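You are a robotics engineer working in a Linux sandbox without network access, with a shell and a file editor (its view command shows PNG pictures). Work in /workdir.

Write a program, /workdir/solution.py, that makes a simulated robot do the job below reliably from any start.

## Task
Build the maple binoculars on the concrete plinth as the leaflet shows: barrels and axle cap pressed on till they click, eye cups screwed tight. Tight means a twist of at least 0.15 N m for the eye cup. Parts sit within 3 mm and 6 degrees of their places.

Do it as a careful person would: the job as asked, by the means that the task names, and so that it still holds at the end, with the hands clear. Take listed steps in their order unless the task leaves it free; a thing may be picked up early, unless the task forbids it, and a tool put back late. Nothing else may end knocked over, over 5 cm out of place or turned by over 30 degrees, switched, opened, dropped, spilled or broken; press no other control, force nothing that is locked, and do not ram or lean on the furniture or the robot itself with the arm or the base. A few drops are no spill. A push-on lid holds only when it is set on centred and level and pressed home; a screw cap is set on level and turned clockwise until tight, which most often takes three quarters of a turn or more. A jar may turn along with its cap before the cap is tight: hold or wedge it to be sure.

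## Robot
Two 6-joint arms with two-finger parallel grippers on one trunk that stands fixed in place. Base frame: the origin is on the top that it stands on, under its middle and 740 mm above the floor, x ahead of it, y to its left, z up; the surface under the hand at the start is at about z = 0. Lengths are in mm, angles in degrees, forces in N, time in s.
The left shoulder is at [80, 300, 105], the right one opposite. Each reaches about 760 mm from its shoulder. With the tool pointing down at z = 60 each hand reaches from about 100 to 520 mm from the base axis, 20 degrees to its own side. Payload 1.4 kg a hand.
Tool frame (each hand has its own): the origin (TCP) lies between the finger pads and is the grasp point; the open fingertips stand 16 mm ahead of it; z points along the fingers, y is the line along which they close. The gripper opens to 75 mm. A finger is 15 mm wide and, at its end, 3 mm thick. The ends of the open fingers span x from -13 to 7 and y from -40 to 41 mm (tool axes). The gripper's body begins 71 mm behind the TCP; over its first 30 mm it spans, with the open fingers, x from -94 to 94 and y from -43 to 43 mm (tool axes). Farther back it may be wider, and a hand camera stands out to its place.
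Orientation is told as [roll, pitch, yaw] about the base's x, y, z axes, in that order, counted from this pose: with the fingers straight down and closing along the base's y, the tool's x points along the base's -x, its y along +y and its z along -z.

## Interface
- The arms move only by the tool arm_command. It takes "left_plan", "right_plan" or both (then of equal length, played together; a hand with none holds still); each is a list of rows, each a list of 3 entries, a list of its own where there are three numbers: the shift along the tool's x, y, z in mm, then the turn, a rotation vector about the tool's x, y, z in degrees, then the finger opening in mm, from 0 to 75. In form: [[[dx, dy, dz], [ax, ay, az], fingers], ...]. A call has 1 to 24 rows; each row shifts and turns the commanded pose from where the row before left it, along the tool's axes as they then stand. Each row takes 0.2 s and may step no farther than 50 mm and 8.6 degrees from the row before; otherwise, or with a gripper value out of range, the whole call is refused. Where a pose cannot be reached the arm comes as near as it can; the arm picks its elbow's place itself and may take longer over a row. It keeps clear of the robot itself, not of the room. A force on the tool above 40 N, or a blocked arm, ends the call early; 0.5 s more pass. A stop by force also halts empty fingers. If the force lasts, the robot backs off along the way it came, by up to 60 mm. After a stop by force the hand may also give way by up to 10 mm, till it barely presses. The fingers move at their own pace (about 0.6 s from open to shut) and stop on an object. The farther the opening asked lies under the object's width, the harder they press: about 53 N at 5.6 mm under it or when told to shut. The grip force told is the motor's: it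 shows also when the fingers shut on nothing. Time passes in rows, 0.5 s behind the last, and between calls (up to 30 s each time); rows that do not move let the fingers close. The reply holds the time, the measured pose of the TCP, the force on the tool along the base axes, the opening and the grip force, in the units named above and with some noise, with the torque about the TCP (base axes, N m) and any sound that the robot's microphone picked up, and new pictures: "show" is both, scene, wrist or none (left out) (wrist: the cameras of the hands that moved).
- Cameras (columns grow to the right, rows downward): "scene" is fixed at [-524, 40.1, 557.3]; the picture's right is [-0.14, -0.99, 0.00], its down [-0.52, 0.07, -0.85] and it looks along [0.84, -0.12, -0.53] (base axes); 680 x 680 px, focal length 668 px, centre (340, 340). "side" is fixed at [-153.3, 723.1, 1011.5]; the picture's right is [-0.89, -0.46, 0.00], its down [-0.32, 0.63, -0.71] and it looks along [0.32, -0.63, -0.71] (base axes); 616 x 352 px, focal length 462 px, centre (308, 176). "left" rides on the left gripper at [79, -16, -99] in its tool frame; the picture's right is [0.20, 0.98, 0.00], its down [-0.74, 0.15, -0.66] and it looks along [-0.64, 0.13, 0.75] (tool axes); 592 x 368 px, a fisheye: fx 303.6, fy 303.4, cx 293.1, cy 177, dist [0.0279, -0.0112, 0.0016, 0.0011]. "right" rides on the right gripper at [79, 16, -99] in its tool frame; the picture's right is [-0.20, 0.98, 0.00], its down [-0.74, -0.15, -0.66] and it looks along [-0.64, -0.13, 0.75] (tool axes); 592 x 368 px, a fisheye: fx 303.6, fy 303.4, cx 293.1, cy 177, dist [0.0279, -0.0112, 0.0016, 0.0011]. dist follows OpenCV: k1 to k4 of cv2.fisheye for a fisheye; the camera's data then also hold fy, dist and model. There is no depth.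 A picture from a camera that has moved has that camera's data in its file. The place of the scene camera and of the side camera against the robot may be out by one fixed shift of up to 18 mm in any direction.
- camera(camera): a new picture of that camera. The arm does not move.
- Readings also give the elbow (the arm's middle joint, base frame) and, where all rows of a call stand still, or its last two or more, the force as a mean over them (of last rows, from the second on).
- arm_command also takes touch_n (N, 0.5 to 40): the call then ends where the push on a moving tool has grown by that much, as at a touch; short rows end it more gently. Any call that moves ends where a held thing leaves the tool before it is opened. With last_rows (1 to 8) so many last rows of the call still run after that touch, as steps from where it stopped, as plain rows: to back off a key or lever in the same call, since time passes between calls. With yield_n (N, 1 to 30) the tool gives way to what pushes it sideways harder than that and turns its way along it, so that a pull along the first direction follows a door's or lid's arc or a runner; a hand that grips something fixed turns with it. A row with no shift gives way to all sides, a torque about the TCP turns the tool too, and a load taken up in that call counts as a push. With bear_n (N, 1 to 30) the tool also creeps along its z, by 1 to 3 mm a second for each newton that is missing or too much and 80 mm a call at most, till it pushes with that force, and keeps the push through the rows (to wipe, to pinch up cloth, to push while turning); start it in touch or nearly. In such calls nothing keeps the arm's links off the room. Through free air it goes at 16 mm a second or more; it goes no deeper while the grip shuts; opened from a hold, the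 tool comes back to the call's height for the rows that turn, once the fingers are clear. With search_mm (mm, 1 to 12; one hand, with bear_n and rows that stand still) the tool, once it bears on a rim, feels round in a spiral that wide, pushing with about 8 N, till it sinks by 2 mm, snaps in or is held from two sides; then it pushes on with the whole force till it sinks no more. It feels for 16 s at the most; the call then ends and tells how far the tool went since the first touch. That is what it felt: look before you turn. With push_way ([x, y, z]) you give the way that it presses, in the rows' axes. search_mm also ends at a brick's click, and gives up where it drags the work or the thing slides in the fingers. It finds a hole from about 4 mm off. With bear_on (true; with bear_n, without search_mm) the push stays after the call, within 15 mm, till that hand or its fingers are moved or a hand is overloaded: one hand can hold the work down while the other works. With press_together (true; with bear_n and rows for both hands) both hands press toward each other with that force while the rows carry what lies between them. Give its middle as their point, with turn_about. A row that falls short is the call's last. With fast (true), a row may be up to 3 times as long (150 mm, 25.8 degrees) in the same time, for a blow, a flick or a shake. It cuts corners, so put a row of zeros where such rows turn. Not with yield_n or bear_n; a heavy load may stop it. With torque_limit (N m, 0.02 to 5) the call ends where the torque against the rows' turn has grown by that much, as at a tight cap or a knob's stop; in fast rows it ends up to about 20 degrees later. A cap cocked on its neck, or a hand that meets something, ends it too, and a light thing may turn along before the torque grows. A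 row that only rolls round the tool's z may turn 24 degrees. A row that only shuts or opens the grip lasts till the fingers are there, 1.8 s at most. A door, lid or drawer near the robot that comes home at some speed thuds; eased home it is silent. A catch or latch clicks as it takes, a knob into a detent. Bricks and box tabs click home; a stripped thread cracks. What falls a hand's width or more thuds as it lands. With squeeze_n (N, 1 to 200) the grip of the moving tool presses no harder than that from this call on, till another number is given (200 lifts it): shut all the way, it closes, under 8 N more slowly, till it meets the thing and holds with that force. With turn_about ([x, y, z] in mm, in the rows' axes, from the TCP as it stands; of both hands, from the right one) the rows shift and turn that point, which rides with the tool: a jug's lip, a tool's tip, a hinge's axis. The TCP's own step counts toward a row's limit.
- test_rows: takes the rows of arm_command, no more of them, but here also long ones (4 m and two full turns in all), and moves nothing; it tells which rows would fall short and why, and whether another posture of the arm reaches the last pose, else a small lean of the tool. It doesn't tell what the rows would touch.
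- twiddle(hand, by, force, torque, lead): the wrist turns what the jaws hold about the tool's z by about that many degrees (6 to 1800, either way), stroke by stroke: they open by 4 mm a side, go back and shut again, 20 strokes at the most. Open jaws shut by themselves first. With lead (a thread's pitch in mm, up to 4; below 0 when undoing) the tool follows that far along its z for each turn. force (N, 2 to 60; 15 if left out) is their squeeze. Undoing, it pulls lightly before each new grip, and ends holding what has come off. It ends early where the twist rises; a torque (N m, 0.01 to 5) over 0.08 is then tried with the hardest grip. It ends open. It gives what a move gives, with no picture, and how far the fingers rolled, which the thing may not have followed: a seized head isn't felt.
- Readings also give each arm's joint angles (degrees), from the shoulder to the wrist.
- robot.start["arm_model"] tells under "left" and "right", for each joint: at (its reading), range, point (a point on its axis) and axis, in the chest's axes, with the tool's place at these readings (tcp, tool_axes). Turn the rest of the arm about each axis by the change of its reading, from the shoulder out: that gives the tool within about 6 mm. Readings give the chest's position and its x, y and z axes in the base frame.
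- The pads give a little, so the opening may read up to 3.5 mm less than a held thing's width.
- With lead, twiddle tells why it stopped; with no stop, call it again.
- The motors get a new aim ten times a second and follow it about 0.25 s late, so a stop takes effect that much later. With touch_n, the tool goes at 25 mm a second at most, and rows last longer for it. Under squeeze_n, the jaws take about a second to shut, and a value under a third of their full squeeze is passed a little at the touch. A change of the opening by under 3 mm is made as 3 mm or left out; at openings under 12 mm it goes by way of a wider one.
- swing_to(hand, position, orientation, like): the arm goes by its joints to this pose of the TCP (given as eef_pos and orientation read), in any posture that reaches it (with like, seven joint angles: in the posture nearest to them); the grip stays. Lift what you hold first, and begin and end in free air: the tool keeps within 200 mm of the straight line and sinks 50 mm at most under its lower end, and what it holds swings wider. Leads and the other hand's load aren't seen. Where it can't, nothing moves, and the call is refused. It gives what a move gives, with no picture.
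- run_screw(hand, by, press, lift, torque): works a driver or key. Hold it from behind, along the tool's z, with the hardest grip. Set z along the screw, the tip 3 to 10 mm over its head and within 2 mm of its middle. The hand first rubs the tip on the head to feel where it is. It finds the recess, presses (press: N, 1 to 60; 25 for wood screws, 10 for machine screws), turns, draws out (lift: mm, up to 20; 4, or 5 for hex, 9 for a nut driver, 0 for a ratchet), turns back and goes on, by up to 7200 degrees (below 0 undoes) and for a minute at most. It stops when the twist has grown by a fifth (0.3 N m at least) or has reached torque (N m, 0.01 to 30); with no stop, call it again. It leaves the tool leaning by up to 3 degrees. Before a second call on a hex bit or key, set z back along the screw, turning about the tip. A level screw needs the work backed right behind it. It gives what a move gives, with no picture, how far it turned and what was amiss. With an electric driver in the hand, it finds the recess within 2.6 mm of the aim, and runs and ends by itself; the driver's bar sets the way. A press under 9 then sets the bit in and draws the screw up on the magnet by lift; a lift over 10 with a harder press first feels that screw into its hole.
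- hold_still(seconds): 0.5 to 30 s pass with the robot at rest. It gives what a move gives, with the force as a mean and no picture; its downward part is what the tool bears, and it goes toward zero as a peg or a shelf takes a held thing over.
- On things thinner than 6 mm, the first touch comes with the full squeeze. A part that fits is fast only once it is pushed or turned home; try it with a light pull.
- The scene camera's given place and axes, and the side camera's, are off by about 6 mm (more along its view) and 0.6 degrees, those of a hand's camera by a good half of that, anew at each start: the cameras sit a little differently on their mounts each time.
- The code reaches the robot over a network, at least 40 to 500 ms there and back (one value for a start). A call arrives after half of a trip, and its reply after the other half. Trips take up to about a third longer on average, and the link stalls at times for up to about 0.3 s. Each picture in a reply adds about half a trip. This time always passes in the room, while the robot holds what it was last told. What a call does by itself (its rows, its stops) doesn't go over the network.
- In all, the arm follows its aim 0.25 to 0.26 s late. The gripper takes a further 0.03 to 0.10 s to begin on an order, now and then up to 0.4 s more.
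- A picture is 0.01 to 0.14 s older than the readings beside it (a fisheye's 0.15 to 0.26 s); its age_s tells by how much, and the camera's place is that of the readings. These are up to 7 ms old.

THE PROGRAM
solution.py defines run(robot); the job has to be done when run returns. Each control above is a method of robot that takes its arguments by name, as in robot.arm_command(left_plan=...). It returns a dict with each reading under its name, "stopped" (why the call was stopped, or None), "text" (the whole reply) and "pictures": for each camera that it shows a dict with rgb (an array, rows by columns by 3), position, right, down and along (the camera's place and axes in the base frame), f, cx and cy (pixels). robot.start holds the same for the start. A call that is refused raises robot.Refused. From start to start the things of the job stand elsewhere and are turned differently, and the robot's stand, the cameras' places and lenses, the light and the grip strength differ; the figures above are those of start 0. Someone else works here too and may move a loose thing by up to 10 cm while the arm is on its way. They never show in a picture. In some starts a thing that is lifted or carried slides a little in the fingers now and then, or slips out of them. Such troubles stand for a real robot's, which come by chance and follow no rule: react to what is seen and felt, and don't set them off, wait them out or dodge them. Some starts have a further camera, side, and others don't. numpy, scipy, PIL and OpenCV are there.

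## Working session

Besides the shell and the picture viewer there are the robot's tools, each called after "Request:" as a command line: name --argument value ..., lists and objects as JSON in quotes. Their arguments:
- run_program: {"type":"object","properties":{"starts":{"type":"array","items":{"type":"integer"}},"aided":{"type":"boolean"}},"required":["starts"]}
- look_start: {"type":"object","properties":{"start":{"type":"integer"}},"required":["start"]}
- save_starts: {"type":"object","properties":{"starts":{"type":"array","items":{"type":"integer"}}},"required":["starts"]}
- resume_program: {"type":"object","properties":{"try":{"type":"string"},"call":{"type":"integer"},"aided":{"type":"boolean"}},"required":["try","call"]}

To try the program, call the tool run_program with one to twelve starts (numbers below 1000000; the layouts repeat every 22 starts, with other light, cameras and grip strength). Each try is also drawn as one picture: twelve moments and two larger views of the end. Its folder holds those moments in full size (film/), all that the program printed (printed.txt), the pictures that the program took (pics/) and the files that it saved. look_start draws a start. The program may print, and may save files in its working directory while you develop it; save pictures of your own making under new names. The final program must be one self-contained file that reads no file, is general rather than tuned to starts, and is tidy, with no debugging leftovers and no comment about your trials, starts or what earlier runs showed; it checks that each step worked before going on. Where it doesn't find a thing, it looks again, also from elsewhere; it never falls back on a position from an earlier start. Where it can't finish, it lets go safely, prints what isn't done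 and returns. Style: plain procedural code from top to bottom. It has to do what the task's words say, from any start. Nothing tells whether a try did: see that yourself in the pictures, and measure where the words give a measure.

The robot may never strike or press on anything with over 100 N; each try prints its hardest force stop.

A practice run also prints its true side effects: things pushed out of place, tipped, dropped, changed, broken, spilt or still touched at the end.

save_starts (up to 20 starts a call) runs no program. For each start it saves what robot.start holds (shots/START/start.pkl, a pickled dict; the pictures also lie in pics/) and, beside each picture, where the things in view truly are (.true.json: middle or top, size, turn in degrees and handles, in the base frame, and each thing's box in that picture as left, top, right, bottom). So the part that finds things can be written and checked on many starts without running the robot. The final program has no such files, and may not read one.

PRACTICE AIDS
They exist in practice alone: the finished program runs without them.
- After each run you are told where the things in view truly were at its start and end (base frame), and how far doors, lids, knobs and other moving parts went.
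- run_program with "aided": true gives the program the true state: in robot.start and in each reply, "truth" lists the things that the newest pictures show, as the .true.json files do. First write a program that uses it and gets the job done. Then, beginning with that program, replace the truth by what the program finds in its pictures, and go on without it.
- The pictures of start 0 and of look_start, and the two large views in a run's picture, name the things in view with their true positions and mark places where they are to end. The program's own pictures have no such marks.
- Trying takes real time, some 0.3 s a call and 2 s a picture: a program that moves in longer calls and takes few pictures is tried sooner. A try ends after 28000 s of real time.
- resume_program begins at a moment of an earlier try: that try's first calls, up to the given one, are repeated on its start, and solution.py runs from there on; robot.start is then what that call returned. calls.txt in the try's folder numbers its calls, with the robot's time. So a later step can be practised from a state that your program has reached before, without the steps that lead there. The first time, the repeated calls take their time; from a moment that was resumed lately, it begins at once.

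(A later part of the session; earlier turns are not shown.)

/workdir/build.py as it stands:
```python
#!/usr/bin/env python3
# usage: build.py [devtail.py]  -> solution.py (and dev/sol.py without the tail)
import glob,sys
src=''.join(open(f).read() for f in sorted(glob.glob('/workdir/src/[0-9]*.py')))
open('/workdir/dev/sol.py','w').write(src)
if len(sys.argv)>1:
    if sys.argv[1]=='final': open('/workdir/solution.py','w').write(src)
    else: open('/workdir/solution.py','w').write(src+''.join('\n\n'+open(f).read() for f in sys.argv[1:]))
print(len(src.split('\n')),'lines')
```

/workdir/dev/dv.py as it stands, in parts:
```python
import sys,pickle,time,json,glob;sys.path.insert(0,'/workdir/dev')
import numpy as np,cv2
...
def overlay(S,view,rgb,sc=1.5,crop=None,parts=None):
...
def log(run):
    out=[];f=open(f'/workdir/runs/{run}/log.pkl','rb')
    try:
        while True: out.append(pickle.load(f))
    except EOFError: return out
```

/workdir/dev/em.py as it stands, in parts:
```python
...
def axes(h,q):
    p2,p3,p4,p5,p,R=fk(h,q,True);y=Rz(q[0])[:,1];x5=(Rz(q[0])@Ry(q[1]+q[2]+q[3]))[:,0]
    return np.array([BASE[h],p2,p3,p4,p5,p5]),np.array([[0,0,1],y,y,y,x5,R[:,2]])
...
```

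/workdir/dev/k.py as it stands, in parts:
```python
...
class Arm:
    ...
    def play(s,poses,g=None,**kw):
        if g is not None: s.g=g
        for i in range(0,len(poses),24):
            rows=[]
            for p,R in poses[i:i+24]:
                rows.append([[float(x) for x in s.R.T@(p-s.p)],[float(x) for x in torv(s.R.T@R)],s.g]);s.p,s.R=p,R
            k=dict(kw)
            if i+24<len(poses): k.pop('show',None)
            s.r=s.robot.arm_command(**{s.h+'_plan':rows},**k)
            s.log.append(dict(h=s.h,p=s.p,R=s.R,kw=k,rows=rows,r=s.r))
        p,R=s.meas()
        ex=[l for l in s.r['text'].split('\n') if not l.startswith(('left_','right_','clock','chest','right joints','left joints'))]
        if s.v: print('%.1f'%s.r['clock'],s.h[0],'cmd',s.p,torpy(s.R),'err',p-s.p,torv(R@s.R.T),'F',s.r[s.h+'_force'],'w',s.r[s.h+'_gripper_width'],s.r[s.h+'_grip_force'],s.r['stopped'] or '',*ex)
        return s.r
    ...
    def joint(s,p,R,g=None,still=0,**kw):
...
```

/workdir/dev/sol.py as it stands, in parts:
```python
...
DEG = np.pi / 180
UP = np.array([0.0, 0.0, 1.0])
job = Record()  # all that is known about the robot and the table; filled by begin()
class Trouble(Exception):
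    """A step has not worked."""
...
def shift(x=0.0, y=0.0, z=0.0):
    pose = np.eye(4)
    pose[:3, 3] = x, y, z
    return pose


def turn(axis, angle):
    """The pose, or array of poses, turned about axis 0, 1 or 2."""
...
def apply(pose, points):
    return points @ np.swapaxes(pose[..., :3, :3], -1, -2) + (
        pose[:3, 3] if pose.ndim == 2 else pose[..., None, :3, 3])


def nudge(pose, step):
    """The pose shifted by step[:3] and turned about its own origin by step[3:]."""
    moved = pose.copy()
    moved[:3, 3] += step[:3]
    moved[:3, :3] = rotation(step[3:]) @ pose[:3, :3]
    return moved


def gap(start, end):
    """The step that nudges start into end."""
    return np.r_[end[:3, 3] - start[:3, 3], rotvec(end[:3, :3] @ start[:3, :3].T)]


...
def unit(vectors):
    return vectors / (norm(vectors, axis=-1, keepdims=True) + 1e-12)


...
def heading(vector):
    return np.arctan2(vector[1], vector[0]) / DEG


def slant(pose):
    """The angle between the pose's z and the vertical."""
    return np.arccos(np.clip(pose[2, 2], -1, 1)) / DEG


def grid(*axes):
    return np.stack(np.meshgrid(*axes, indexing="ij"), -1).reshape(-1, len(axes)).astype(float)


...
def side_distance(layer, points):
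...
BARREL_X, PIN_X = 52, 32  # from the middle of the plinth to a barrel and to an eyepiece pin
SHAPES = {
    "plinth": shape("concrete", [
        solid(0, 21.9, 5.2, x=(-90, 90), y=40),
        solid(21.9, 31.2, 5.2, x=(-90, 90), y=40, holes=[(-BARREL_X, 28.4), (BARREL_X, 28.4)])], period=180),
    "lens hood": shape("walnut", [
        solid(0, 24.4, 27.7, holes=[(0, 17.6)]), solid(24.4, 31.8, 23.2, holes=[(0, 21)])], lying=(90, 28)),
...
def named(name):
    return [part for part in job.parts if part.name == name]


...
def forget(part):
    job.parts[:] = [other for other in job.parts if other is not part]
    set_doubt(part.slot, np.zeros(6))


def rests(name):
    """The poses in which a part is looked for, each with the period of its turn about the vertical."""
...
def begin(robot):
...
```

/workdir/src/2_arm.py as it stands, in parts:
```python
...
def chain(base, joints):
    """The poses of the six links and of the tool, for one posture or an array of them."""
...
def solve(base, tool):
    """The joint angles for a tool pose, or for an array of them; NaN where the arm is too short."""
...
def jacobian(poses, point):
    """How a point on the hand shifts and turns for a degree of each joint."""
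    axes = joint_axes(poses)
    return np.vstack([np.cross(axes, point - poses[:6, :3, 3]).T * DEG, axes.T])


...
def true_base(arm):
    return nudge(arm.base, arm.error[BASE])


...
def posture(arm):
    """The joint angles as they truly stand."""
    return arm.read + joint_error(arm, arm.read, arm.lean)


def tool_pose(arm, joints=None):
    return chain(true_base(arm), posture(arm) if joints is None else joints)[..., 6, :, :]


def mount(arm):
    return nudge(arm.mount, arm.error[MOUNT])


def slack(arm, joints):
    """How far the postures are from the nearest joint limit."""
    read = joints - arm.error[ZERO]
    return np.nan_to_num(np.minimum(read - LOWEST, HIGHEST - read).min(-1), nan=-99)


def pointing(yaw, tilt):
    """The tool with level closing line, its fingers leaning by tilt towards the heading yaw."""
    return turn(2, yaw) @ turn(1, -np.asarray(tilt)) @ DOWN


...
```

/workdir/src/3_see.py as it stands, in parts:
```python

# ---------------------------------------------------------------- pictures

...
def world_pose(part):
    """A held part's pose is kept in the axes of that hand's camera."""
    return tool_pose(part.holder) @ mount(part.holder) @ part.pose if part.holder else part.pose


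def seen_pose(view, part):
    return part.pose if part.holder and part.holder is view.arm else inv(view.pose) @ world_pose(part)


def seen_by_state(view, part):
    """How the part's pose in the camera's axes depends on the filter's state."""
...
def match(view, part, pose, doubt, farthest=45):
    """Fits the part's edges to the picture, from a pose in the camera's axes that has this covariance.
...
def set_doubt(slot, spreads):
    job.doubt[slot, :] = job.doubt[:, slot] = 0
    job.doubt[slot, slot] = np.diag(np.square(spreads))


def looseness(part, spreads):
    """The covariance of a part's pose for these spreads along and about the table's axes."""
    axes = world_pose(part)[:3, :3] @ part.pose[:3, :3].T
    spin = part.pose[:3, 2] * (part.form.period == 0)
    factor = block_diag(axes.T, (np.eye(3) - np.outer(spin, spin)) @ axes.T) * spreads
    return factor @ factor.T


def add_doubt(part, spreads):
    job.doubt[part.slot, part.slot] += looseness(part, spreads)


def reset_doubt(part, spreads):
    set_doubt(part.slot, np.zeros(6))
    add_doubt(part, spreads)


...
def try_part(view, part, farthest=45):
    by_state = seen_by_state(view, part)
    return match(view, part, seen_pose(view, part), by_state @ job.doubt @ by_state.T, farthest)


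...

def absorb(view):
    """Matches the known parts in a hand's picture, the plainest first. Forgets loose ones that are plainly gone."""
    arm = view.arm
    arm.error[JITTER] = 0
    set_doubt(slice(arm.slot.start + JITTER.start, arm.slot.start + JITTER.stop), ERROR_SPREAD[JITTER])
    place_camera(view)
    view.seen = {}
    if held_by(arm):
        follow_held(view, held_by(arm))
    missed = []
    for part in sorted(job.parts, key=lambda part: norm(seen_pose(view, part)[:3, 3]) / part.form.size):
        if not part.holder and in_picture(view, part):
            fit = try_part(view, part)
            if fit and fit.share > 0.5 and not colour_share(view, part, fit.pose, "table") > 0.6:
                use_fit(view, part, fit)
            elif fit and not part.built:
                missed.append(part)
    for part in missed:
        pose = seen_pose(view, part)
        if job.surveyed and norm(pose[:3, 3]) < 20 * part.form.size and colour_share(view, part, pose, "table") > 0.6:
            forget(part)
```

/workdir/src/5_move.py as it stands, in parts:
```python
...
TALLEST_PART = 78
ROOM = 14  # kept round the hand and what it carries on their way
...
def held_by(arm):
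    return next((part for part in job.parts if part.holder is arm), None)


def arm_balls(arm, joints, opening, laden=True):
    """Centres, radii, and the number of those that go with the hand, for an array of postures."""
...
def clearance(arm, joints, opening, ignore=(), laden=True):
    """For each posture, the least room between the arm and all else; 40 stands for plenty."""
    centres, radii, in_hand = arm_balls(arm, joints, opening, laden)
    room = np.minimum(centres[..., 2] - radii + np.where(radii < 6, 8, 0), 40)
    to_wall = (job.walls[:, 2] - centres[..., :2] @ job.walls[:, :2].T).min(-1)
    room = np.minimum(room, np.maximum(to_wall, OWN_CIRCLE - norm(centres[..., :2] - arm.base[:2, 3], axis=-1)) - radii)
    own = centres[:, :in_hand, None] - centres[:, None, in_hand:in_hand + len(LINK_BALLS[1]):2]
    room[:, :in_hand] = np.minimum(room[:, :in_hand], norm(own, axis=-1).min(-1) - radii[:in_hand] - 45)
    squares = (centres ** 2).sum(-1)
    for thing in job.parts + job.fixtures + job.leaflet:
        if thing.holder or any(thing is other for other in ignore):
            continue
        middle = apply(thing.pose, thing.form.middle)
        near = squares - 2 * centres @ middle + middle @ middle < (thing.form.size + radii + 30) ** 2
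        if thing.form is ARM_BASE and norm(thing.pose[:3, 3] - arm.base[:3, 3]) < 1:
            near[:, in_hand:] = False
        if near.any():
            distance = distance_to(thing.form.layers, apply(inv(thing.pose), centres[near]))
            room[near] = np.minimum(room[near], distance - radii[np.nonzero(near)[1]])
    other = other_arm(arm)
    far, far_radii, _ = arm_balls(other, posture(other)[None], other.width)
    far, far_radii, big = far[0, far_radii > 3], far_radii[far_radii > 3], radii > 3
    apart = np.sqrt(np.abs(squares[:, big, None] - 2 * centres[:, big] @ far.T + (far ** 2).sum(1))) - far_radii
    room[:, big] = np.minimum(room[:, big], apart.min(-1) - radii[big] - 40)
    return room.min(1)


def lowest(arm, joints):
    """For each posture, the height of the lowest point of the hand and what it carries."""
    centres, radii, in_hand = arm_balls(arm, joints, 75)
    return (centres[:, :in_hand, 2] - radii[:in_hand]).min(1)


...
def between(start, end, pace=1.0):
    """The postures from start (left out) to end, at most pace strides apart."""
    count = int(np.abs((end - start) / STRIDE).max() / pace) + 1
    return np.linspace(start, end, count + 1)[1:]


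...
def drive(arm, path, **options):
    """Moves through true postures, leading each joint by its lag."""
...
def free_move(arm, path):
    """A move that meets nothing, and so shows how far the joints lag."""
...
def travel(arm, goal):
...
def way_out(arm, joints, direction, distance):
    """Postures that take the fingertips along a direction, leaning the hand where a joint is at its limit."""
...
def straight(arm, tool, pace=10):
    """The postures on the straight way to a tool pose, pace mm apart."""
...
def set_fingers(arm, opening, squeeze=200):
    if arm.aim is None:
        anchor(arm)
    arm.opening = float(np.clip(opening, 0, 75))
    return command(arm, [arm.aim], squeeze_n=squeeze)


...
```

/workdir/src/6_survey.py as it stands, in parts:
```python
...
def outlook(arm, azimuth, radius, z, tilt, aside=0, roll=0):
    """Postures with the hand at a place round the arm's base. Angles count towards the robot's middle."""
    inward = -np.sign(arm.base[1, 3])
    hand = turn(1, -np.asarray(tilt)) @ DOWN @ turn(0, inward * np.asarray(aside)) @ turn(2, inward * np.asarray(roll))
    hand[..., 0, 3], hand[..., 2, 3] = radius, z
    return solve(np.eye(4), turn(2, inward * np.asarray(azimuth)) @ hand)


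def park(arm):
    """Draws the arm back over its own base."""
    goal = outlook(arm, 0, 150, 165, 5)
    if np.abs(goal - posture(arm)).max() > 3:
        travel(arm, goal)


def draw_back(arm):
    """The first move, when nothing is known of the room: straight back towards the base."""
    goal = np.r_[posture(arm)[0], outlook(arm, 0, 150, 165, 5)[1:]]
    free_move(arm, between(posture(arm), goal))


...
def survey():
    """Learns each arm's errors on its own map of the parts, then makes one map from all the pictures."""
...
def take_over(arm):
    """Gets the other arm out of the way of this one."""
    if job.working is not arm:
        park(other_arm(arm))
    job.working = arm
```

```bash
cd /workdir && cat > src/7_hand.py <<'E'


# ---------------------------------------------------------------- ways to hold a part

PINCH = shift(0.7, 0, 10)  # the point between the pads that is put on a part's axis
ALL_ROUND = np.arange(0, 360, 15)
TILTS = (-36, -24, -12, 0, 10, 17, 25, 35, 44, 49)


def site(width, tips, x=0, yaws=ALL_ROUND, cost=0):
    """A place to grip an upright part: its width there, the fingertips' height, and the ways the hand may face."""
    return Record(width=width, tips=tips, x=x, yaws=yaws, cost=cost)


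SITES = {
    "lens hood": [site(55.4, 13)],
    "lens": [site(40.8, 6)],
    "barrel": [site(15.6, 54.5)],
    "bridge": [site(41.8, 1.5, yaws=(0, 180)), site(6.6, 35, cost=4)],
    "prism housing": [site(47.6, 10, yaws=(-15, 0, 15, 165, 180, 195)), site(6.6, 38, x=20, cost=4)],
    "yoke": [site(29.8, 1.5, x=x, yaws=(0, 180), cost=abs(x) / 8) for x in (0, -14, 14, -29, 29)],
    "focus ring": [site(25.8, 2)],
    "dioptre ring": [site(25.8, 2)],
    "axle cap": [site(16, 2)],
    "long eyepiece": [site(24, 7)],
    "short eyepiece": [site(24, 2)],
    "eye cup": [site(30.4, 4)],
}


def lies(part):
    return slant(world_pose(part)) > 45


def grips(part, pose):
    """The ways to grip a part that rests at this pose, in groups of one width: tool poses in the part's axes."""
    groups = []
    if slant(pose) > 45:
        yaws, tilts = grid((0, 180), np.arange(-40, 56, 5)).T
        z = 16 if part.name == "barrel" else part.form.height / 2
        level = inv(pose) @ shift(*apply(pose, z * UP)) @ turn(2, heading(pose[:, 2]))
        width = -2 * side_distance(next(layer for layer in part.form.layers if layer.z1 > z), z * UP)
        return [Record(tools=level @ pointing(yaws, tilts) @ inv(PINCH), tilts=tilts, width=width, cost=0)]
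    for place in SITES[part.name]:
        yaws, tilts = grid(place.yaws, TILTS).T
        tools = shift(place.x) @ pointing(yaws, tilts) @ inv(PINCH)
        tools[:, 2, 3] += place.tips + 6 * np.cos(tilts * DEG) + 6.3 * np.abs(np.sin(tilts * DEG))
        groups.append(Record(tools=tools, tilts=tilts, width=place.width, cost=place.cost + ((tilts - 10) / 20) ** 2))
    return groups


def wide(width):
    return min(width + 18, 75)


def away(tools):
    """The direction in which the hand comes and goes."""
    return unit(UP - tools[..., :3, 2])


def hand_cost(arm, tools, opening, rise=0, ignore=()):
    """How awkward it is for the hand to stand at these poses, to come down on them by rise, and to leave them."""
    poses = np.stack([tools] * 4)
    poses[1:, :, 2, 3] += np.array([3, 3, 3 + rise])[:, None]
    poses[2, :, :3, 3] += 25 * away(tools)
    joints = solve(true_base(arm), poses)
    margin, room = slack(arm, joints).min(0), np.zeros(len(tools))
    for stage in joints[1:4 if rise else 3]:
        fine = np.flatnonzero((margin > 2) & (room >= 0))
        if len(fine):
            clear = clearance(arm, stage[fine], opening, ignore, laden=False)
            room[fine] = np.where(clear < 3, -1, np.maximum(room[fine], 20 / np.maximum(clear, 3)))
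    return np.where((margin > 2) & (room >= 0), room + 12 / np.maximum(margin, 2), np.inf)


def best_grip(arm, part, pose, goals, rise=0):
    """The easiest way for the arm to take a part from a pose to one of the goals, or None."""
    best = None
    for group in grips(part, pose):
        cost = group.cost + hand_cost(arm, pose @ group.tools, wide(group.width), ignore=[part])
        if np.isinf(cost).all():
            continue
        putting = np.min([hand_cost(arm, goal @ group.tools, group.width + 8, rise, [part]) for goal in goals], 0)
        if part.form.period == 0:
            putting = np.where(group.tilts == group.tilts[:, None], putting, np.inf).min(1)
        cost = cost + putting
        if cost.min() < (best.cost if best else np.inf):
            best = Record(tool=group.tools[cost.argmin()], width=group.width, cost=cost.min())
    return best


# ---------------------------------------------------------------- taking and leaving

def in_hand(part):
    """A held part's pose in the tool's axes."""
    return mount(part.holder) @ part.pose


def way_off(arm, joints, direction, ignore=(), laden=True):
    """Postures that lead from these joints along a direction into free air, or as far as there is room."""
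    path = way_out(arm, joints, direction, 120)
    room = clearance(arm, np.vstack([joints, path]), arm.opening, ignore, laden)
    free = (clearance(arm, path, arm.opening, (), laden) > ROOM + 6) & (lowest(arm, path) > TALLEST_PART + 10)
    cramped = room[2:] < min(room[:2].min() - 1, 8)
    return path[:np.argmax(np.r_[free[:-1] | cramped, True]) + 1]


def leave(arm):
    """Takes the hand from where it has worked into free air."""
    free_move(arm, way_off(arm, posture(arm), UP if held_by(arm) else away(tool_pose(arm))))


def sight(arm, part):
    """Looks at a loose part, which has to be there."""
    before = part.pose
    if part.number not in look(arm).seen or all(other is not part for other in job.parts):
        forget(part)
        raise Trouble(f"the {part.name} is not where it was")
    if norm(gap(before, part.pose)[:3]) > 12:
        raise Trouble(f"the {part.name} has moved")


def weighing(axes, tolerances):
    """Weights for a miss, from tolerances along and about these axes."""
    return block_diag(axes[:3, :3].T, axes[:3, :3].T) / np.array(tolerances, float)[:, None]


def pick(arm, part, grip):
    """Grips a part, measures how it sits in the hand, and lifts it."""
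    def way_in():
        tool = part.pose @ grip.tool
        joints = solve(true_base(arm), tool)
        if slack(arm, joints) < 0:
            raise Trouble(f"the {part.name} is out of reach")
        return way_off(arm, joints, away(tool), [part])

    take_over(arm)
    arm.opening = wide(grip.width)
    travel(arm, way_in()[-1])
    sight(arm, part)
    free_move(arm, way_in()[::-1])
    sight(arm, part)
    tool = part.pose @ grip.tool
    drive(arm, straight(arm, shift(z=2) @ tool, 4))
    if settle(arm, PINCH, tool @ PINCH, weighing(turn(2, heading(tool[:, 1])), [1.5, 1.2, 0.8, 1.5, 1.2, 2])) > 3:
        raise Trouble(f"the hand does not get round the {part.name}")
    set_fingers(arm, 0)
    if not grip.width - 5 < arm.width < grip.width + 2:
        add_doubt(part, [5, 5, 0, 0, 0, 10])
        set_fingers(arm, wide(grip.width))
        raise Trouble(f"the grip on the {part.name} has failed")
    arm.opening = max(grip.width - 10, 0)
    tool = tool_pose(arm)
    part.pose = shift(*tool[:2, 1] * (tool[:3, 1] @ (tool - part.pose @ grip.tool)[:3, 3])) @ part.pose
    add_doubt(part, [1, 1, 0.1, 0.7, 0.7, 3])
    view = look(arm)
    by_state = seen_by_state(view, part)
    doubt = by_state @ job.doubt @ by_state.T
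    part.pose, part.holder, part.width = seen_pose(view, part), arm, arm.width
    set_doubt(part.slot, np.zeros(6))
    job.doubt[part.slot, part.slot] = doubt
    leave(arm)


def check_hold(arm):
    """Looks, and makes sure that the part is still in the hand."""
    part = held_by(arm)
    if arm.width < part.width - 3:
        job.dropped.add(part.name)
        forget(part)
        raise Trouble(f"the {part.name} has slipped out")
    return look(arm)


def let_go(arm, pose=None):
    """Opens the hand. The part is expected to come to rest at this pose, or where it is."""
    part = held_by(arm)
    part.pose, part.holder = world_pose(part) if pose is None else pose, None
    reset_doubt(part, [1, 1, 0.7, 1, 1, 2])
    set_fingers(arm, part.width + 10)
E
cat > src/8_build.py <<'E'


# ---------------------------------------------------------------- the leaflet

def leaflet_steps(plinth):
    """The steps in their order. Sides count from the plinth's label: -1 is left, 1 is right.

    A part goes over or into its guides (a step, and x and z of the guide's top) till it lies on its bed.
    """
    steps = []

    def step(name, guides, bed, level, side=0):
        steps.append(Record(name=name, guides=guides, bed=bed, level=level, side=side, part=None))
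        return steps[-1]

    base, sides = Record(part=plinth), (-1, 1)
    hoods = {side: step("lens hood", [(base, side * BARREL_X, 31.2)], base, 21.9) for side in sides}
    for side in sides:
        step("lens", [(hoods[side], 0, 31.8)], hoods[side], 24.4)
    pegs = {side: (step("barrel", [(hoods[side], 0, 31.8)], hoods[side], 24.4), 0, 74.5) for side in sides}
    bridge = step("bridge", [pegs[-1], pegs[1]], pegs[-1][0], 52.5)
    pins = {side: (step("prism housing", [pegs[side]], bridge, 8.8, side), 20, 77.4) for side in sides}
    yoke = step("yoke", [pins[-1], pins[1]], pins[-1][0], 31.2)
    focus = step("focus ring", [(bridge, 0, 72.1)], yoke, 9.7)
    dioptre = step("dioptre ring", [pins[1]], yoke, 9.7)
    step("axle cap", [(bridge, 0, 72.1)], focus, 11.9)
    left = step("long eyepiece", [pins[-1]], yoke, 9.7)
    right = step("short eyepiece", [pins[1]], dioptre, 11.0)
    step("eye cup", [pins[-1]], left, 25.4)
    step("eye cup", [pins[1]], right, 13.2)
    return steps


def standing(step):
    return step.part.pose if step.part else seat(step)[0]


def seat(step):
    """Where a step's part belongs, as the parts under it now stand, and how far above that it meets its guides."""
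    tops = np.array([apply(standing(guide), np.array([x, 0, z])) for guide, x, z in step.guides])
    bed = standing(step.bed)
    facing = heading(tops[1] - tops[0]) if len(tops) > 1 else heading(bed[:, 0]) + 180 * (step.side > 0)
    level = (bed @ [*apply(inv(bed), tops.mean(0))[:2], step.level, 1])[2]
    return shift(*tops.mean(0)[:2], level) @ turn(2, facing), tops[:, 2].max() - level


def spins(form, spacing=360):
    """The turns about its own axis that leave a part looking alike."""
    return turn(2, np.arange(0, 360, form.period or spacing))


DROP = {"lens": 3}  # let go this far above the seat, as the fingers cannot follow
HOVER = 3


def grip_for(step, arm, part, pose):
    place, depth = seat(step)
    return best_grip(arm, part, pose, shift(z=DROP.get(part.name, 0)) @ place @ spins(part.form), depth + 12)


# ---------------------------------------------------------------- putting a part on

def best_spin(arm, step):
    """How to turn the held part about its axis so that the hand has the most room at the seat."""
    part = held_by(arm)
    (place, depth), options = seat(step), spins(part.form, 10)
    tools = shift(z=DROP.get(part.name, 0)) @ place @ options @ inv(in_hand(part))
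    cost = hand_cost(arm, tools, part.width + 10, depth + 10)
    if np.isinf(cost).all():
        raise Trouble(f"the {part.name} cannot be put on as it is held")
    return options[np.argmin(cost + np.nan_to_num(np.abs(solve(true_base(arm), tools)[:, 5]) / 60))]


def height_over(part, step):
    return world_pose(part)[2, 3] - seat(step)[0][2, 3]


def line_up(arm, step, spin, aside):
    """Holds the part just over its guides, so that lowering the shoulder alone takes it in."""
    part = held_by(arm)
    turning = {0: 6, 180: 0.35, 360: 0.8}[part.form.period]
    for _ in range(4):
        check_hold(arm)
        place, depth = seat(step)
        entry = shift(*aside, depth - 1) @ place @ spin
        sweep = jacobian(chain(true_base(arm), posture(arm)), entry[:3, 3])[:, 1]
        sweep = sweep / sweep[2]
        weights = weighing(np.eye(4), [0.35, 0.35, 1.5, 0.8, 0.8, turning]) @ (
            np.eye(6) - np.outer(sweep * [1, 1, 0, 1, 1, 1], np.eye(6)[2]))
        goal = nudge(entry, sweep * (HOVER + 1))
        if norm(weights @ gap(world_pose(part), goal)) < 1.2:
            break
        settle(arm, in_hand(part), goal, weights)


def dip(arm, distance):
    """Lowers the held part by the shoulder alone, which is the one move that stirs no other joint."""
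    rate = jacobian(chain(true_base(arm), posture(arm)), world_pose(held_by(arm))[:3, 3])[2, 1]
    inch(arm, np.eye(6)[1] * -distance / rate, 3)


def bring_over(arm, step):
    """Carries the held part to just above its guides. Gives its turn about its axis."""
    part, spin = held_by(arm), best_spin(arm, step)

    def over(height):
        place, depth = seat(step)
        return shift(z=depth + height) @ place @ spin @ inv(in_hand(part))

    travel(arm, way_off(arm, solve(true_base(arm), over(10)), UP)[-1])
    check_hold(arm)
    free_move(arm, straight(arm, over(HOVER + 3), 6))
    return spin


def engage(arm, step, spin):
    part = held_by(arm)
    for aside in [(0, 0)] * 3:
        line_up(arm, step, spin, aside)
        depth = seat(step)[1]
        for _ in range(3):
            dip(arm, min(height_over(part, step) - depth + 4, 4 + HOVER))
            if height_over(part, step) < depth - 2.5:
                return
        dip(arm, -HOVER - 1)
    raise Trouble(f"the {part.name} does not go on")


def slide_home(arm, step, spin):
    part = held_by(arm)
    goal = DROP.get(part.name, 0)
    drive(arm, straight(arm, shift(z=goal) @ seat(step)[0] @ spin @ inv(in_hand(part)), 4))
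    for _ in range(4):
        before = height_over(part, step)
        if before < goal + 0.3:
            break
        dip(arm, 3)


def put_on(arm, step):
    part = held_by(arm)
    spin = bring_over(arm, step)
    engage(arm, step, spin)
    slide_home(arm, step, spin)
    let_go(arm, seat(step)[0])
    part.built, step.part = True, part
    leave(arm)
    look(arm)
E
python3 - <<'E'
def sub(f,a,b):
    s=open(f).read();assert s.count(a)>=1,(f,a);open(f,'w').write(s.replace(a,b,1))
sub('/workdir/src/5_move.py','arm_balls(other, posture(other)[None], other.width)','arm_balls(other, other.rest[None], 75, False)')
sub('/workdir/src/6_survey.py','''    goal = outlook(arm, 0, 150, 165, 5)
    if np.abs(goal - posture(arm)).max() > 3:
        travel(arm, goal)
''','''    rests = outlook(arm, np.array([0, -20, -40, 20]), 150, 165, 5)
    arm.rest = rests[np.argmax(np.minimum(clearance(arm, rests, 75), 25))]
    if np.abs(arm.rest - posture(arm)).max() > 3:
        travel(arm, arm.rest)
''')
sub('/workdir/src/6_survey.py','''    goal = np.r_[posture(arm)[0], outlook(arm, 0, 150, 165, 5)[1:]]
    free_move(arm, between(posture(arm), goal))''','''    arm.rest = np.r_[posture(arm)[0], outlook(arm, 0, 150, 165, 5)[1:]]
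    free_move(arm, between(posture(arm), arm.rest))''')
sub('/workdir/src/3_see.py','''def absorb(view):''','''def try_nearby(view, part, fit):
    """A loose part that fits badly may have been shifted or turned a little. Gives the better fit."""
    by_state = seen_by_state(view, part)
    spreads, kept = [4, 4, 0, 0, 0, 8], part.pose
    doubt = by_state @ job.doubt @ by_state.T + by_state[:, part.slot] @ looseness(part, spreads) @ by_state[:, part.slot].T
    for angle in (0, -18, 18) if part.form.period else (0,):
        pose = nudge(kept, np.r_[0, 0, 0, 0, 0, angle])
        other = match(view, part, inv(view.pose) @ pose, doubt)
        if other and other.share > max(fit.share + 0.15, 0.65):
            part.pose, fit = pose, other
    if part.pose is not kept:
        add_doubt(part, spreads)
    return fit


def absorb(view):''')
sub('/workdir/src/3_see.py','''            fit = try_part(view, part)
            if fit and fit.share > 0.5''','''            fit = try_part(view, part)
            if fit and fit.share < 0.7 and job.surveyed and not part.built:
                fit = try_nearby(view, part, fit)
            if fit and fit.share > 0.5''')
E
cat > dev/hooks.py <<'E'
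"""Development hooks: wraps functions of the solution's namespace for logging. Not part of the final program."""
import sys,pickle,time,json,os,traceback;sys.path.insert(0,'/workdir/dev')
from dv import *
import types
class NS:
    def __init__(s,g): s.__dict__=g
def out(*a): print(*a,file=open('log.txt','a'))
class Proxy:
    def __init__(s,robot): s._r=robot;s.start=robot.start;s.n=0;s.pics=0;s.clock=robot.start.get('clock',0);s.last=robot.start;s.rgb=None;s.notes=[];s.truth=None
    def __getattr__(s,name):
        f=getattr(s._r,name)
        def call(**kw):
            s.n+=1
            try: r=f(**kw)
            except Exception as e: out('   #%d %s REFUSED %s'%(s.n,name,e));s.notes.append('#%d refused %s'%(s.n,str(e)[:80]));raise
            pickle.dump((s.n,name,kw,{k:v for k,v in r.items() if k!='pictures'}),open('log.pkl','ab'))
            if 'clock' in r: s.clock=r['clock'];s.last=r
            if name=='camera': s.pics+=1;s.pic=list(r['pictures'].values())[0];s.rgb=s.pic['rgb'];s.truth=r.get('truth')
            ex=[l for l in r['text'].split('\n') if l and not l.startswith(('left_','right_','clock','chest','right joints','left joints','picture','Picture','truth'))]
            if name not in('camera',) and (ex or r['stopped']):
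                t='#%d %s %s'%(s.n,r['stopped'] or '',' | '.join(ex)[:300]);out('   !!',t)
                if 'leant' in t or r['stopped']: s.notes.append(t[:120])
            return r
        return call
SKIP=('robot',)
def install(g,robot,save=True,trace=()):
    S=NS(g);P=Proxy(robot);t0=time.time();H=types.SimpleNamespace(S=S,P=P,tag='',looks=0,verbose=True,out=out,depth=0)
    def say(*a): out('[%d]'%P.n+' '*H.depth,*a)
    H.say=say
    def snap(name):
        d={k:v for k,v in vars(S.job).items() if k not in SKIP}
        forms={id(v):k for k,v in list(S.SHAPES.items())+[(k,v) for k,v in g.items() if isinstance(v,types.SimpleNamespace) and hasattr(v,'layers')]}
        class Pk(pickle.Pickler):
            def persistent_id(s,o): return forms.get(id(o))
        os.makedirs('st',exist_ok=True);Pk(open(f'st/{P.n:04d}_{name}.pkl','wb')).dump((P.n,d))
    H.snap=snap
    def load(path):
        class Un(pickle.Unpickler):
            def persistent_load(s,k): return S.SHAPES.get(k) or g[k]
        n,d=Un(open(glob.glob('/workdir/runs/'+path+'*')[0],'rb')).load();vars(S.job).clear();vars(S.job).update(d);S.job.robot=P;P.n=n
    H.load=load
    look=g['look']
    def look2(arm,*a,**k):
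        H.looks+=1
        if save:
            pre=dict(arm=arm.name,lean=arm.lean,width=arm.width,errors={n:a_.error.copy() for n,a_ in S.job.arms.items()},doubt=S.job.doubt.astype(np.float32),call=P.n+1,
                     parts=[{**vars(p),'form':None,'holder':p.holder and p.holder.name} for p in S.job.parts],mounts={n:a_.mount for n,a_ in S.job.arms.items()})
        h=S.held_by(arm);hp=h and h.pose
        v=look(arm,*a,**k)
        if save:
            os.makedirs('ov',exist_ok=True);pre['pic']={k:x for k,x in P.pic.items() if k!='rgb'};pre['png']=cv2.imencode('.png',P.rgb)[1];pre['truth']=P.truth
            pickle.dump(pre,open('ov/%04d.pkl'%P.n,'wb'))
            im=overlay(S,v,P.rgb,1.5);cv2.putText(im,'%d %s %s'%(P.n,arm.name,H.tag),(3,14),0,.5,(0,255,255));cv2.imwrite('ov/%04d.jpg'%P.n,im,[1,90])
        t=''
        if h:
            M=np.kron(np.eye(2),S.mount(arm)[:3,:3]);t='HELD lost'
            if h.number in v.seen: t='HELD %d%% step %s'%(100*v.seen[h.number].share,M@v.seen[h.number].step)+(' SLID' if S.norm(S.gap(hp,h.pose))>1e-9 else '')
        if H.verbose: say('look',arm.name[0],len(S.job.parts),t,' '.join('%s%d:%.0f'%(q.name.split()[-1][:3],q.number,100*v.seen[q.number].share) for q in S.job.parts if q.number in v.seen and (q.built or q.number==0 or S.norm(v.seen[q.number].pose[:3,3])<200)))
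        return v
    g['look']=look2
    def parts():
        for q in sorted(S.job.parts,key=lambda q:q.name): w=S.world_pose(q);out('   ',q.number,q.name,w[:3,3],'slant %.1f'%S.slant(w),'yaw %.0f'%S.heading(w[:,2 if S.slant(w)>45 else 0]),'built'*q.built)
    H.parts=parts
    def wrap(name,before=None,after=None,snapshot=False):
        if name not in g: return
        f=g[name]
        def w(*a,**k):
            if snapshot: snap(name)
            if before: say(name,before(*a,**k))
            H.depth+=1
            try: r=f(*a,**k)
            finally: H.depth-=1
            if after: say(name,'->',after(r,*a,**k))
            return r
        g[name]=w
    H.wrap=wrap
    def rel(arm):
        p=S.held_by(arm);st=getattr(H,'step',None)
        if not p or not st: return ''
        pl,d=S.seat(st);e=S.gap(pl,S.world_pose(p));w=S.world_pose(p)
        return 'xy %s over-top %.1f over-seat %.1f tilt %s yaw %.1f F %s w %.1f'%(e[:2],e[2]-d,e[2],w[:2,2]/S.DEG,S.wrap(S.heading(w[:,0])-S.heading(pl[:,0]),p.form.period or 1e-9),P.last[arm.name+'_force'],arm.width)
    H.rel=rel
    def st(arm,step,*a,**k): H.step=step;H.tag=step.name;return step.name
    def pk(arm,part,grip):
        H.tag='pick '+part.name;H.step=None;T=part.pose@grip.tool
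        return '%s %s%d at %s w %.0f cost %.1f tilt %.0f q %s'%(arm.name,part.name,part.number,part.pose[:3,3],grip.width,grip.cost,-np.arcsin(T[2,0])/S.DEG,S.solve(S.true_base(arm),T).round())
    wrap('pick',pk,lambda r,arm,part,grip:'width %.1f in hand off plan %s'%(arm.width,S.gap(S.inv(grip.tool),S.in_hand(part))),True)
    wrap('put_on',st,None,True)
    wrap('engage',st,lambda r,arm,*a,**k:rel(arm),True)
    for n in('dip','slide_home','line_up','press_home'): wrap(n,None,lambda r,arm,*a,**k:rel(arm))
    f_settle=g['settle']
    def settle(arm,point,goal,weights,*a,**k):
        n=P.n;m0=S.gap(S.tool_pose(arm)@point,goal);r=f_settle(arm,point,goal,weights,*a,**k)
        say('settle %d steps'%(P.n-n),m0,'->',S.gap(S.tool_pose(arm)@point,goal),'%.1f'%r);return r
    g['settle']=settle
    f_inch=g['inch']
    def inch(arm,change,*a,**k):
        q=arm.read.copy();w=arm.way.copy();l=arm.aim-arm.read;r=f_inch(arm,change,*a,**k)
        pickle.dump((P.n,H.tag,q,w,l,change,arm.read-q,None if arm.aim is None else arm.aim-arm.read,arm.lag.copy()),open('inch.pkl','ab'));return r
    g['inch']=inch
    def finish():
        print('calls',P.n,'looks',H.looks,'real %.0f cpu %.0f'%(time.time()-t0,time.process_time()),P.notes[:8])
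    H.finish=finish
    return H
E
cat > dev/t1.py <<'E'
def run(robot):
    import sys,time;sys.path.insert(0,'/workdir/dev');import hooks
    H=hooks.install(globals(),robot)
    begin(H.P)
    try:
        survey();job.steps=leaflet_steps(named('plinth')[0]);H.snap('survey');H.parts()
        for step in job.steps[:4]:
            found=[(g.cost,arm,part,g) for arm in job.arms.values() for part in named(step.name) if not part.built for g in [grip_for(step,arm,part,part.pose)] if g]
            _,arm,part,g=min(found,key=lambda e:e[0])
            pick(arm,part,g);put_on(arm,step)
            H.say('PLACED',gap(seat(step)[0],part.pose))
    except Exception: hooks.out(hooks.traceback.format_exc());print(hooks.traceback.format_exc()[-300:])
    H.snap('end');H.finish()
E
./build.py dev/t1.py
```

```text
1749 lines
```

Request:
run_program --starts '[9]'

```text
start 9: the program ran to its end; ended at 274 s after 170 calls; force stops 0; side effects: bn hood0 is still touched; picture: runs/016_start9/film.png
truly, at the start (base frame, mm): concrete plinth middle [298.0, -125.0, 16.0], turned -88.0 degrees; axle bridge middle [416.0, -18.0, 37.0], turned 83.0 degrees; eyepiece yoke middle [416.0, -178.0, 6.0], turned -88.0 degrees; lens hood middle [131.0, -14.0, 17.0], turned 30.0 degrees; objective lens middle [283.0, 53.0, 8.0], turned -167.0 degrees; prism housing middle [436.0, 231.0, 39.0], turned 166.0 degrees; lens hood middle [138.0, -139.0, 17.0], turned -56.0 degrees; objective lens middle [186.0, -282.0, 8.0], turned -150.0 degrees; prism housing middle [267.0, -284.0, 39.0], turned 95.0 degrees; long eyepiece middle [217.0, 204.0, 13.0], turned 43.0 degrees; short eyepiece middle [460.0, -460.0, 7.0], turned 70.0 degrees; dioptre ring middle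 [498.0, -352.0, 6.0], turned -89.0 degrees; focus ring middle [459.0, 114.0, 7.0], turned -157.0 degrees; maple barrel middle [342.0, 319.0, 24.0], turned -69.0 degrees; eye cup middle [252.0, 120.0, 9.0], turned -127.0 degrees; maple barrel middle [380.0, -340.0, 24.0], turned -153.0 degrees
truly, at the end (base frame, mm): concrete plinth middle [299.0, -125.0, 16.0], turned -88.0 degrees; axle bridge middle [416.0, -18.0, 37.0], turned 83.0 degrees; eyepiece yoke middle [416.0, -178.0, 6.0], turned -88.0 degrees; lens hood middle [303.0, -175.0, 51.0], turned -19.0 degrees; objective lens middle [283.0, 53.0, 8.0], turned -167.0 degrees; prism housing middle [436.0, 231.0, 39.0], turned 166.0 degrees; lens hood middle [138.0, -139.0, 17.0], turned -56.0 degrees; objective lens middle [186.0, -282.0, 8.0], turned -150.0 degrees; prism housing middle [223.0, -347.0, 39.0], turned 98.0 degrees; long eyepiece middle [217.0, 204.0, 13.0], turned 43.0 degrees; short eyepiece middle [460.0, -460.0, 7.0], turned 70.0 degrees; dioptre ring middle [498.0, -352.0, 6.0], turned -89.0 degrees; focus ring middle [459.0, 114.0, 7.0], turned -157.0 degrees; maple barrel middle [342.0, 319.0, 24.0], turned -69.0 degrees; eye cup middle [252.0, 120.0, 9.0], turned -127.0 degrees; maple barrel middle [380.0, -340.0, 24.0], turned -153.0 degrees
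 in put_on
    engage(arm, step, spin)
    ~~~~~~^^^^^^^^^^^^^^^^^
  File "/workdir/dev/hooks.py", line 71, in w
    try: r=f(*a,**k)
           ~^^^^^^^^
  File "solution.py", line 1697, in engage
    raise Trouble(f"the {part.name} does not go on")
<run_path>.Trouble: the lens hood does not go on

calls 170 looks 36 real 218 cpu 10 []
```

```bash
cd /workdir && sed -n '/plinth \[/,$p' runs/016_start9/log.txt | cut -c1-210
```

```text
    0 plinth [ 301.46 -116.88    0.02] slant 0.1 yaw 92 
    6 prism housing [429.74 240.8   -0.01] slant 0.2 yaw -14 
    17 prism housing [ 226.   -335.08    0.  ] slant 0.0 yaw 110 
    10 short eyepiece [ 463.92 -451.16   -0.01] slant 0.1 yaw 0 
    3 yoke [ 418.55 -169.69   -0.1 ] slant 0.1 yaw 92 
[54] pick right lens hood11 at [132.79  -6.72   0.02] w 55 cost 4.4 tilt 17 q [ 77.   3. 123.  37.   0.   2.]
[59]  look r 18  pli0:82
[61]  look r 18  pli0:77 hoo11:66
[68]  settle 6 steps [-0.58 -0.47 -1.62  0.01  0.19  0.21] -> [-0.03 -0.2  -1.95 -0.34 -0.01  0.13] 2.5
[70]  look r 18  pli0:77 hoo11:64
[71] pick -> width 53.1 in hand off plan [3.58 1.48 0.87 0.07 0.65 0.  ]
[71] put_on lens hood
[73]  look r 18 HELD 63% step [-0.08  0.08 -0.25 -0.2  -0.37  0.04] pli0:96 hoo11:64
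[74]  engage lens hood
[75]    look r 18 HELD 58% step [ 0.3   0.28 -0.5  -0.51  0.06  0.05] pli0:97 hoo11:59
[81]    settle 6 steps [ 2.37  1.81 -3.44  0.7  -1.33  0.4 ] -> [ 0.04 -0.36 -0.24 -0.49  0.5   1.56] 1.3
[82]    look r 18 HELD 59% step [ 0.22  0.12 -0.41 -0.25 -0.02 -0.03] pli0:94 hoo11:60
[88]    settle 6 steps [-0.81 -1.08 -0.34 -0.55  0.55  1.61] -> [-0.67 -0.24  0.22 -0.62  1.14  1.27] 2.8
[89]    look r 18 HELD 59% step [ 0.27  0.25 -0.5  -0.42 -0.03  0.04] pli0:94 hoo11:59
[95]    settle 6 steps [-1.11 -0.64  0.15 -0.56  1.16  1.1 ] -> [ 0.64  0.82 -0.34 -0.74  1.48  1.16] 3.8
[96]    look r 18 HELD 58% step [ 0.28  0.19 -0.54 -0.34 -0.05  0.  ] pli0:93 hoo11:58
[102]    settle 6 steps [ 0.78  0.13 -0.27 -0.73  1.34  1.21] -> [ 0.2  -0.7  -0.1  -0.85  1.78  1.14] 3.2
[102]   line_up -> xy [0.84 1.26] over-top 3.1 over-seat 12.4 tilt [-2.6  -1.24] yaw -0.0 F [5.2, 1.0, 1.0] w 53.1
[103]   dip -> xy [0.37 1.75] over-top -0.1 over-seat 9.2 tilt [-2.06 -1.07] yaw -0.0 F [-3.2, -3.8, 5.1] w 53.1
[104]   dip -> xy [0.66 1.39] over-top -0.2 over-seat 9.1 tilt [-2.05 -1.07] yaw -0.0 F [-3.4, -2.3, 7.5] w 53.1
[105]   dip -> xy [0.63 1.61] over-top -0.5 over-seat 8.8 tilt [-1.88 -0.98] yaw 0.0 F [-6.2, -3.8, 10.6] w 53.1
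[106]   dip -> xy [1.46 0.78] over-top 3.4 over-seat 12.7 tilt [-2.85 -1.45] yaw -0.0 F [4.6, 2.2, 1.1] w 53.1
[107]    look r 18 HELD 60% step [ 0.25  0.17 -0.49 -0.32 -0.03 -0.01] pli0:96 hoo11:60
[113]    settle 6 steps [-0.72 -1.08 -0.79 -1.14  1.99  1.35] -> [-0.19  0.31 -0.28 -0.54  2.26 -0.54] 3.0
[114]    look r 18 HELD 60% step [ 0.25  0.26 -0.5  -0.43 -0.04  0.04] pli0:89 hoo11:60
[120]    settle 6 steps [-1.02  0.53 -0.62 -0.48  2.3  -0.47] -> [ 0.51 -0.46  0.01 -0.83  2.1   0.86] 3.4
[121]    look r 18 HELD 59% step [ 0.28  0.22 -0.54 -0.38 -0.03  0.01] pli0:94 hoo11:60
[127]    settle 6 steps [ 0.14 -0.63 -0.19 -0.89  2.06  1.03] -> [ 0.26  0.57 -0.08 -0.89  2.11  1.08] 3.4
[128]    look r 18 HELD 59% step [ 0.29  0.28 -0.54 -0.49 -0.01  0.07] pli0:92 hoo11:60
[134]    settle 6 steps [ 0.24 -0.    0.04 -0.83  2.1   0.73] -> [-0.31 -0.67 -0.06 -0.89  2.31  0.56] 3.7
[134]   line_up -> xy [1.35 1.24] over-top 3.1 over-seat 12.4 tilt [-3.13 -1.3 ] yaw -0.0 F [3.3, 0.3, 0.0] w 53.1
[135]   dip -> xy [1.   1.55] over-top 0.3 over-seat 9.6 tilt [-2.87 -1.17] yaw -0.0 F [-1.7, -2.1, 5.8] w 53.1
[136]   dip -> xy [1.1  1.34] over-top 0.0 over-seat 9.3 tilt [-2.79 -1.11] yaw -0.0 F [-5.0, -3.4, 8.8] w 53.1
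[137]   dip -> xy [1.3  1.59] over-top -0.2 over-seat 9.1 tilt [-2.44 -0.93] yaw 0.0 F [-7.6, -4.3, 11.8] w 53.1
[138]   dip -> xy [3.6  0.96] over-top 4.6 over-seat 13.9 tilt [-3.38 -1.42] yaw 0.0 F [4.6, 3.9, 1.2] w 53.1
[139]    look r 18 HELD 61% step [ 0.22  0.14 -0.48 -0.3  -0.07  0.  ] pli0:95 hoo11:61
[145]    settle 6 steps [-2.46 -1.34 -1.71 -1.11  2.52  0.71] -> [ 0.11 -0.06  0.55 -0.75  2.61 -0.52] 3.6
[146]    look r 18 HELD 61% step [ 0.34  0.27 -0.59 -0.41  0.03  0.06] pli0:88 hoo11:62
[152]    settle 6 steps [-0.5   0.43  0.03 -0.61  2.65 -0.31] -> [-0.07  0.69 -0.35 -1.05  2.69  0.82] 4.1
[153]    look r 18 HELD 61% step [ 0.32  0.17 -0.56 -0.31  0.02  0.03] pli0:92 hoo11:61
[159]    settle 6 steps [-0.08 -0.15 -0.64 -1.08  2.66  0.66] -> [ 2.48  0.33  2.52 -0.13  0.68  1.16] 5.7
[160]    look r 18 HELD 53% step [-0.17  0.13 -0.03 -0.74  0.05  0.25] pli0:90 hoo11:53
[166]    settle 6 steps [ 2.15  0.33  2.58 -0.08  0.59  1.21] -> [-0.66  0.71 -0.09  0.5  -0.03  0.71] 2.8
[166]   line_up -> xy [ 1.7  -0.14] over-top 3.1 over-seat 12.4 tilt [-0.79  0.09] yaw -0.0 F [-5.8, -2.6, -3.1] w 53.1
[167]   dip -> xy [ 1.15 -0.65] over-top 1.5 over-seat 10.8 tilt [-0.02  0.36] yaw 0.0 F [-6.3, -3.1, -0.3] w 53.1
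[168]   dip -> xy [ 0.88 -0.67] over-top 1.3 over-seat 10.6 tilt [0.62 0.71] yaw 0.0 F [-6.6, -4.3, 4.7] w 53.1
[169]   dip -> xy [0.7  0.02] over-top 1.1 over-seat 10.4 tilt [1.27 1.04] yaw -0.0 F [-6.4, -3.7, 8.1] w 53.1
[170]   dip -> xy [1.42 0.61] over-top 3.7 over-seat 13.0 tilt [0.67 0.74] yaw -0.0 F [4.5, 0.9, -0.1] w 53.1
Traceback (most recent call last):
  File "solution.py", line 1760, in run
    pick(arm,part,g);put_on(arm,step)
                     ~~~~~~^^^^^^^^^^
  File "/workdir/dev/hooks.py", line 71, in w
    try: r=f(*a,**k)
           ~^^^^^^^^
  File "solution.py", line 1714, in put_on
    engage(arm, step, spin)
    ~~~~~~^^^^^^^^^^^^^^^^^
  File "/workdir/dev/hooks.py", line 71, in w
    try: r=f(*a,**k)
           ~^^^^^^^^
  File "solution.py", line 1697, in engage
    raise Trouble(f"the {part.name} does not go on")
<run_path>.Trouble: the lens hood does not go on
```

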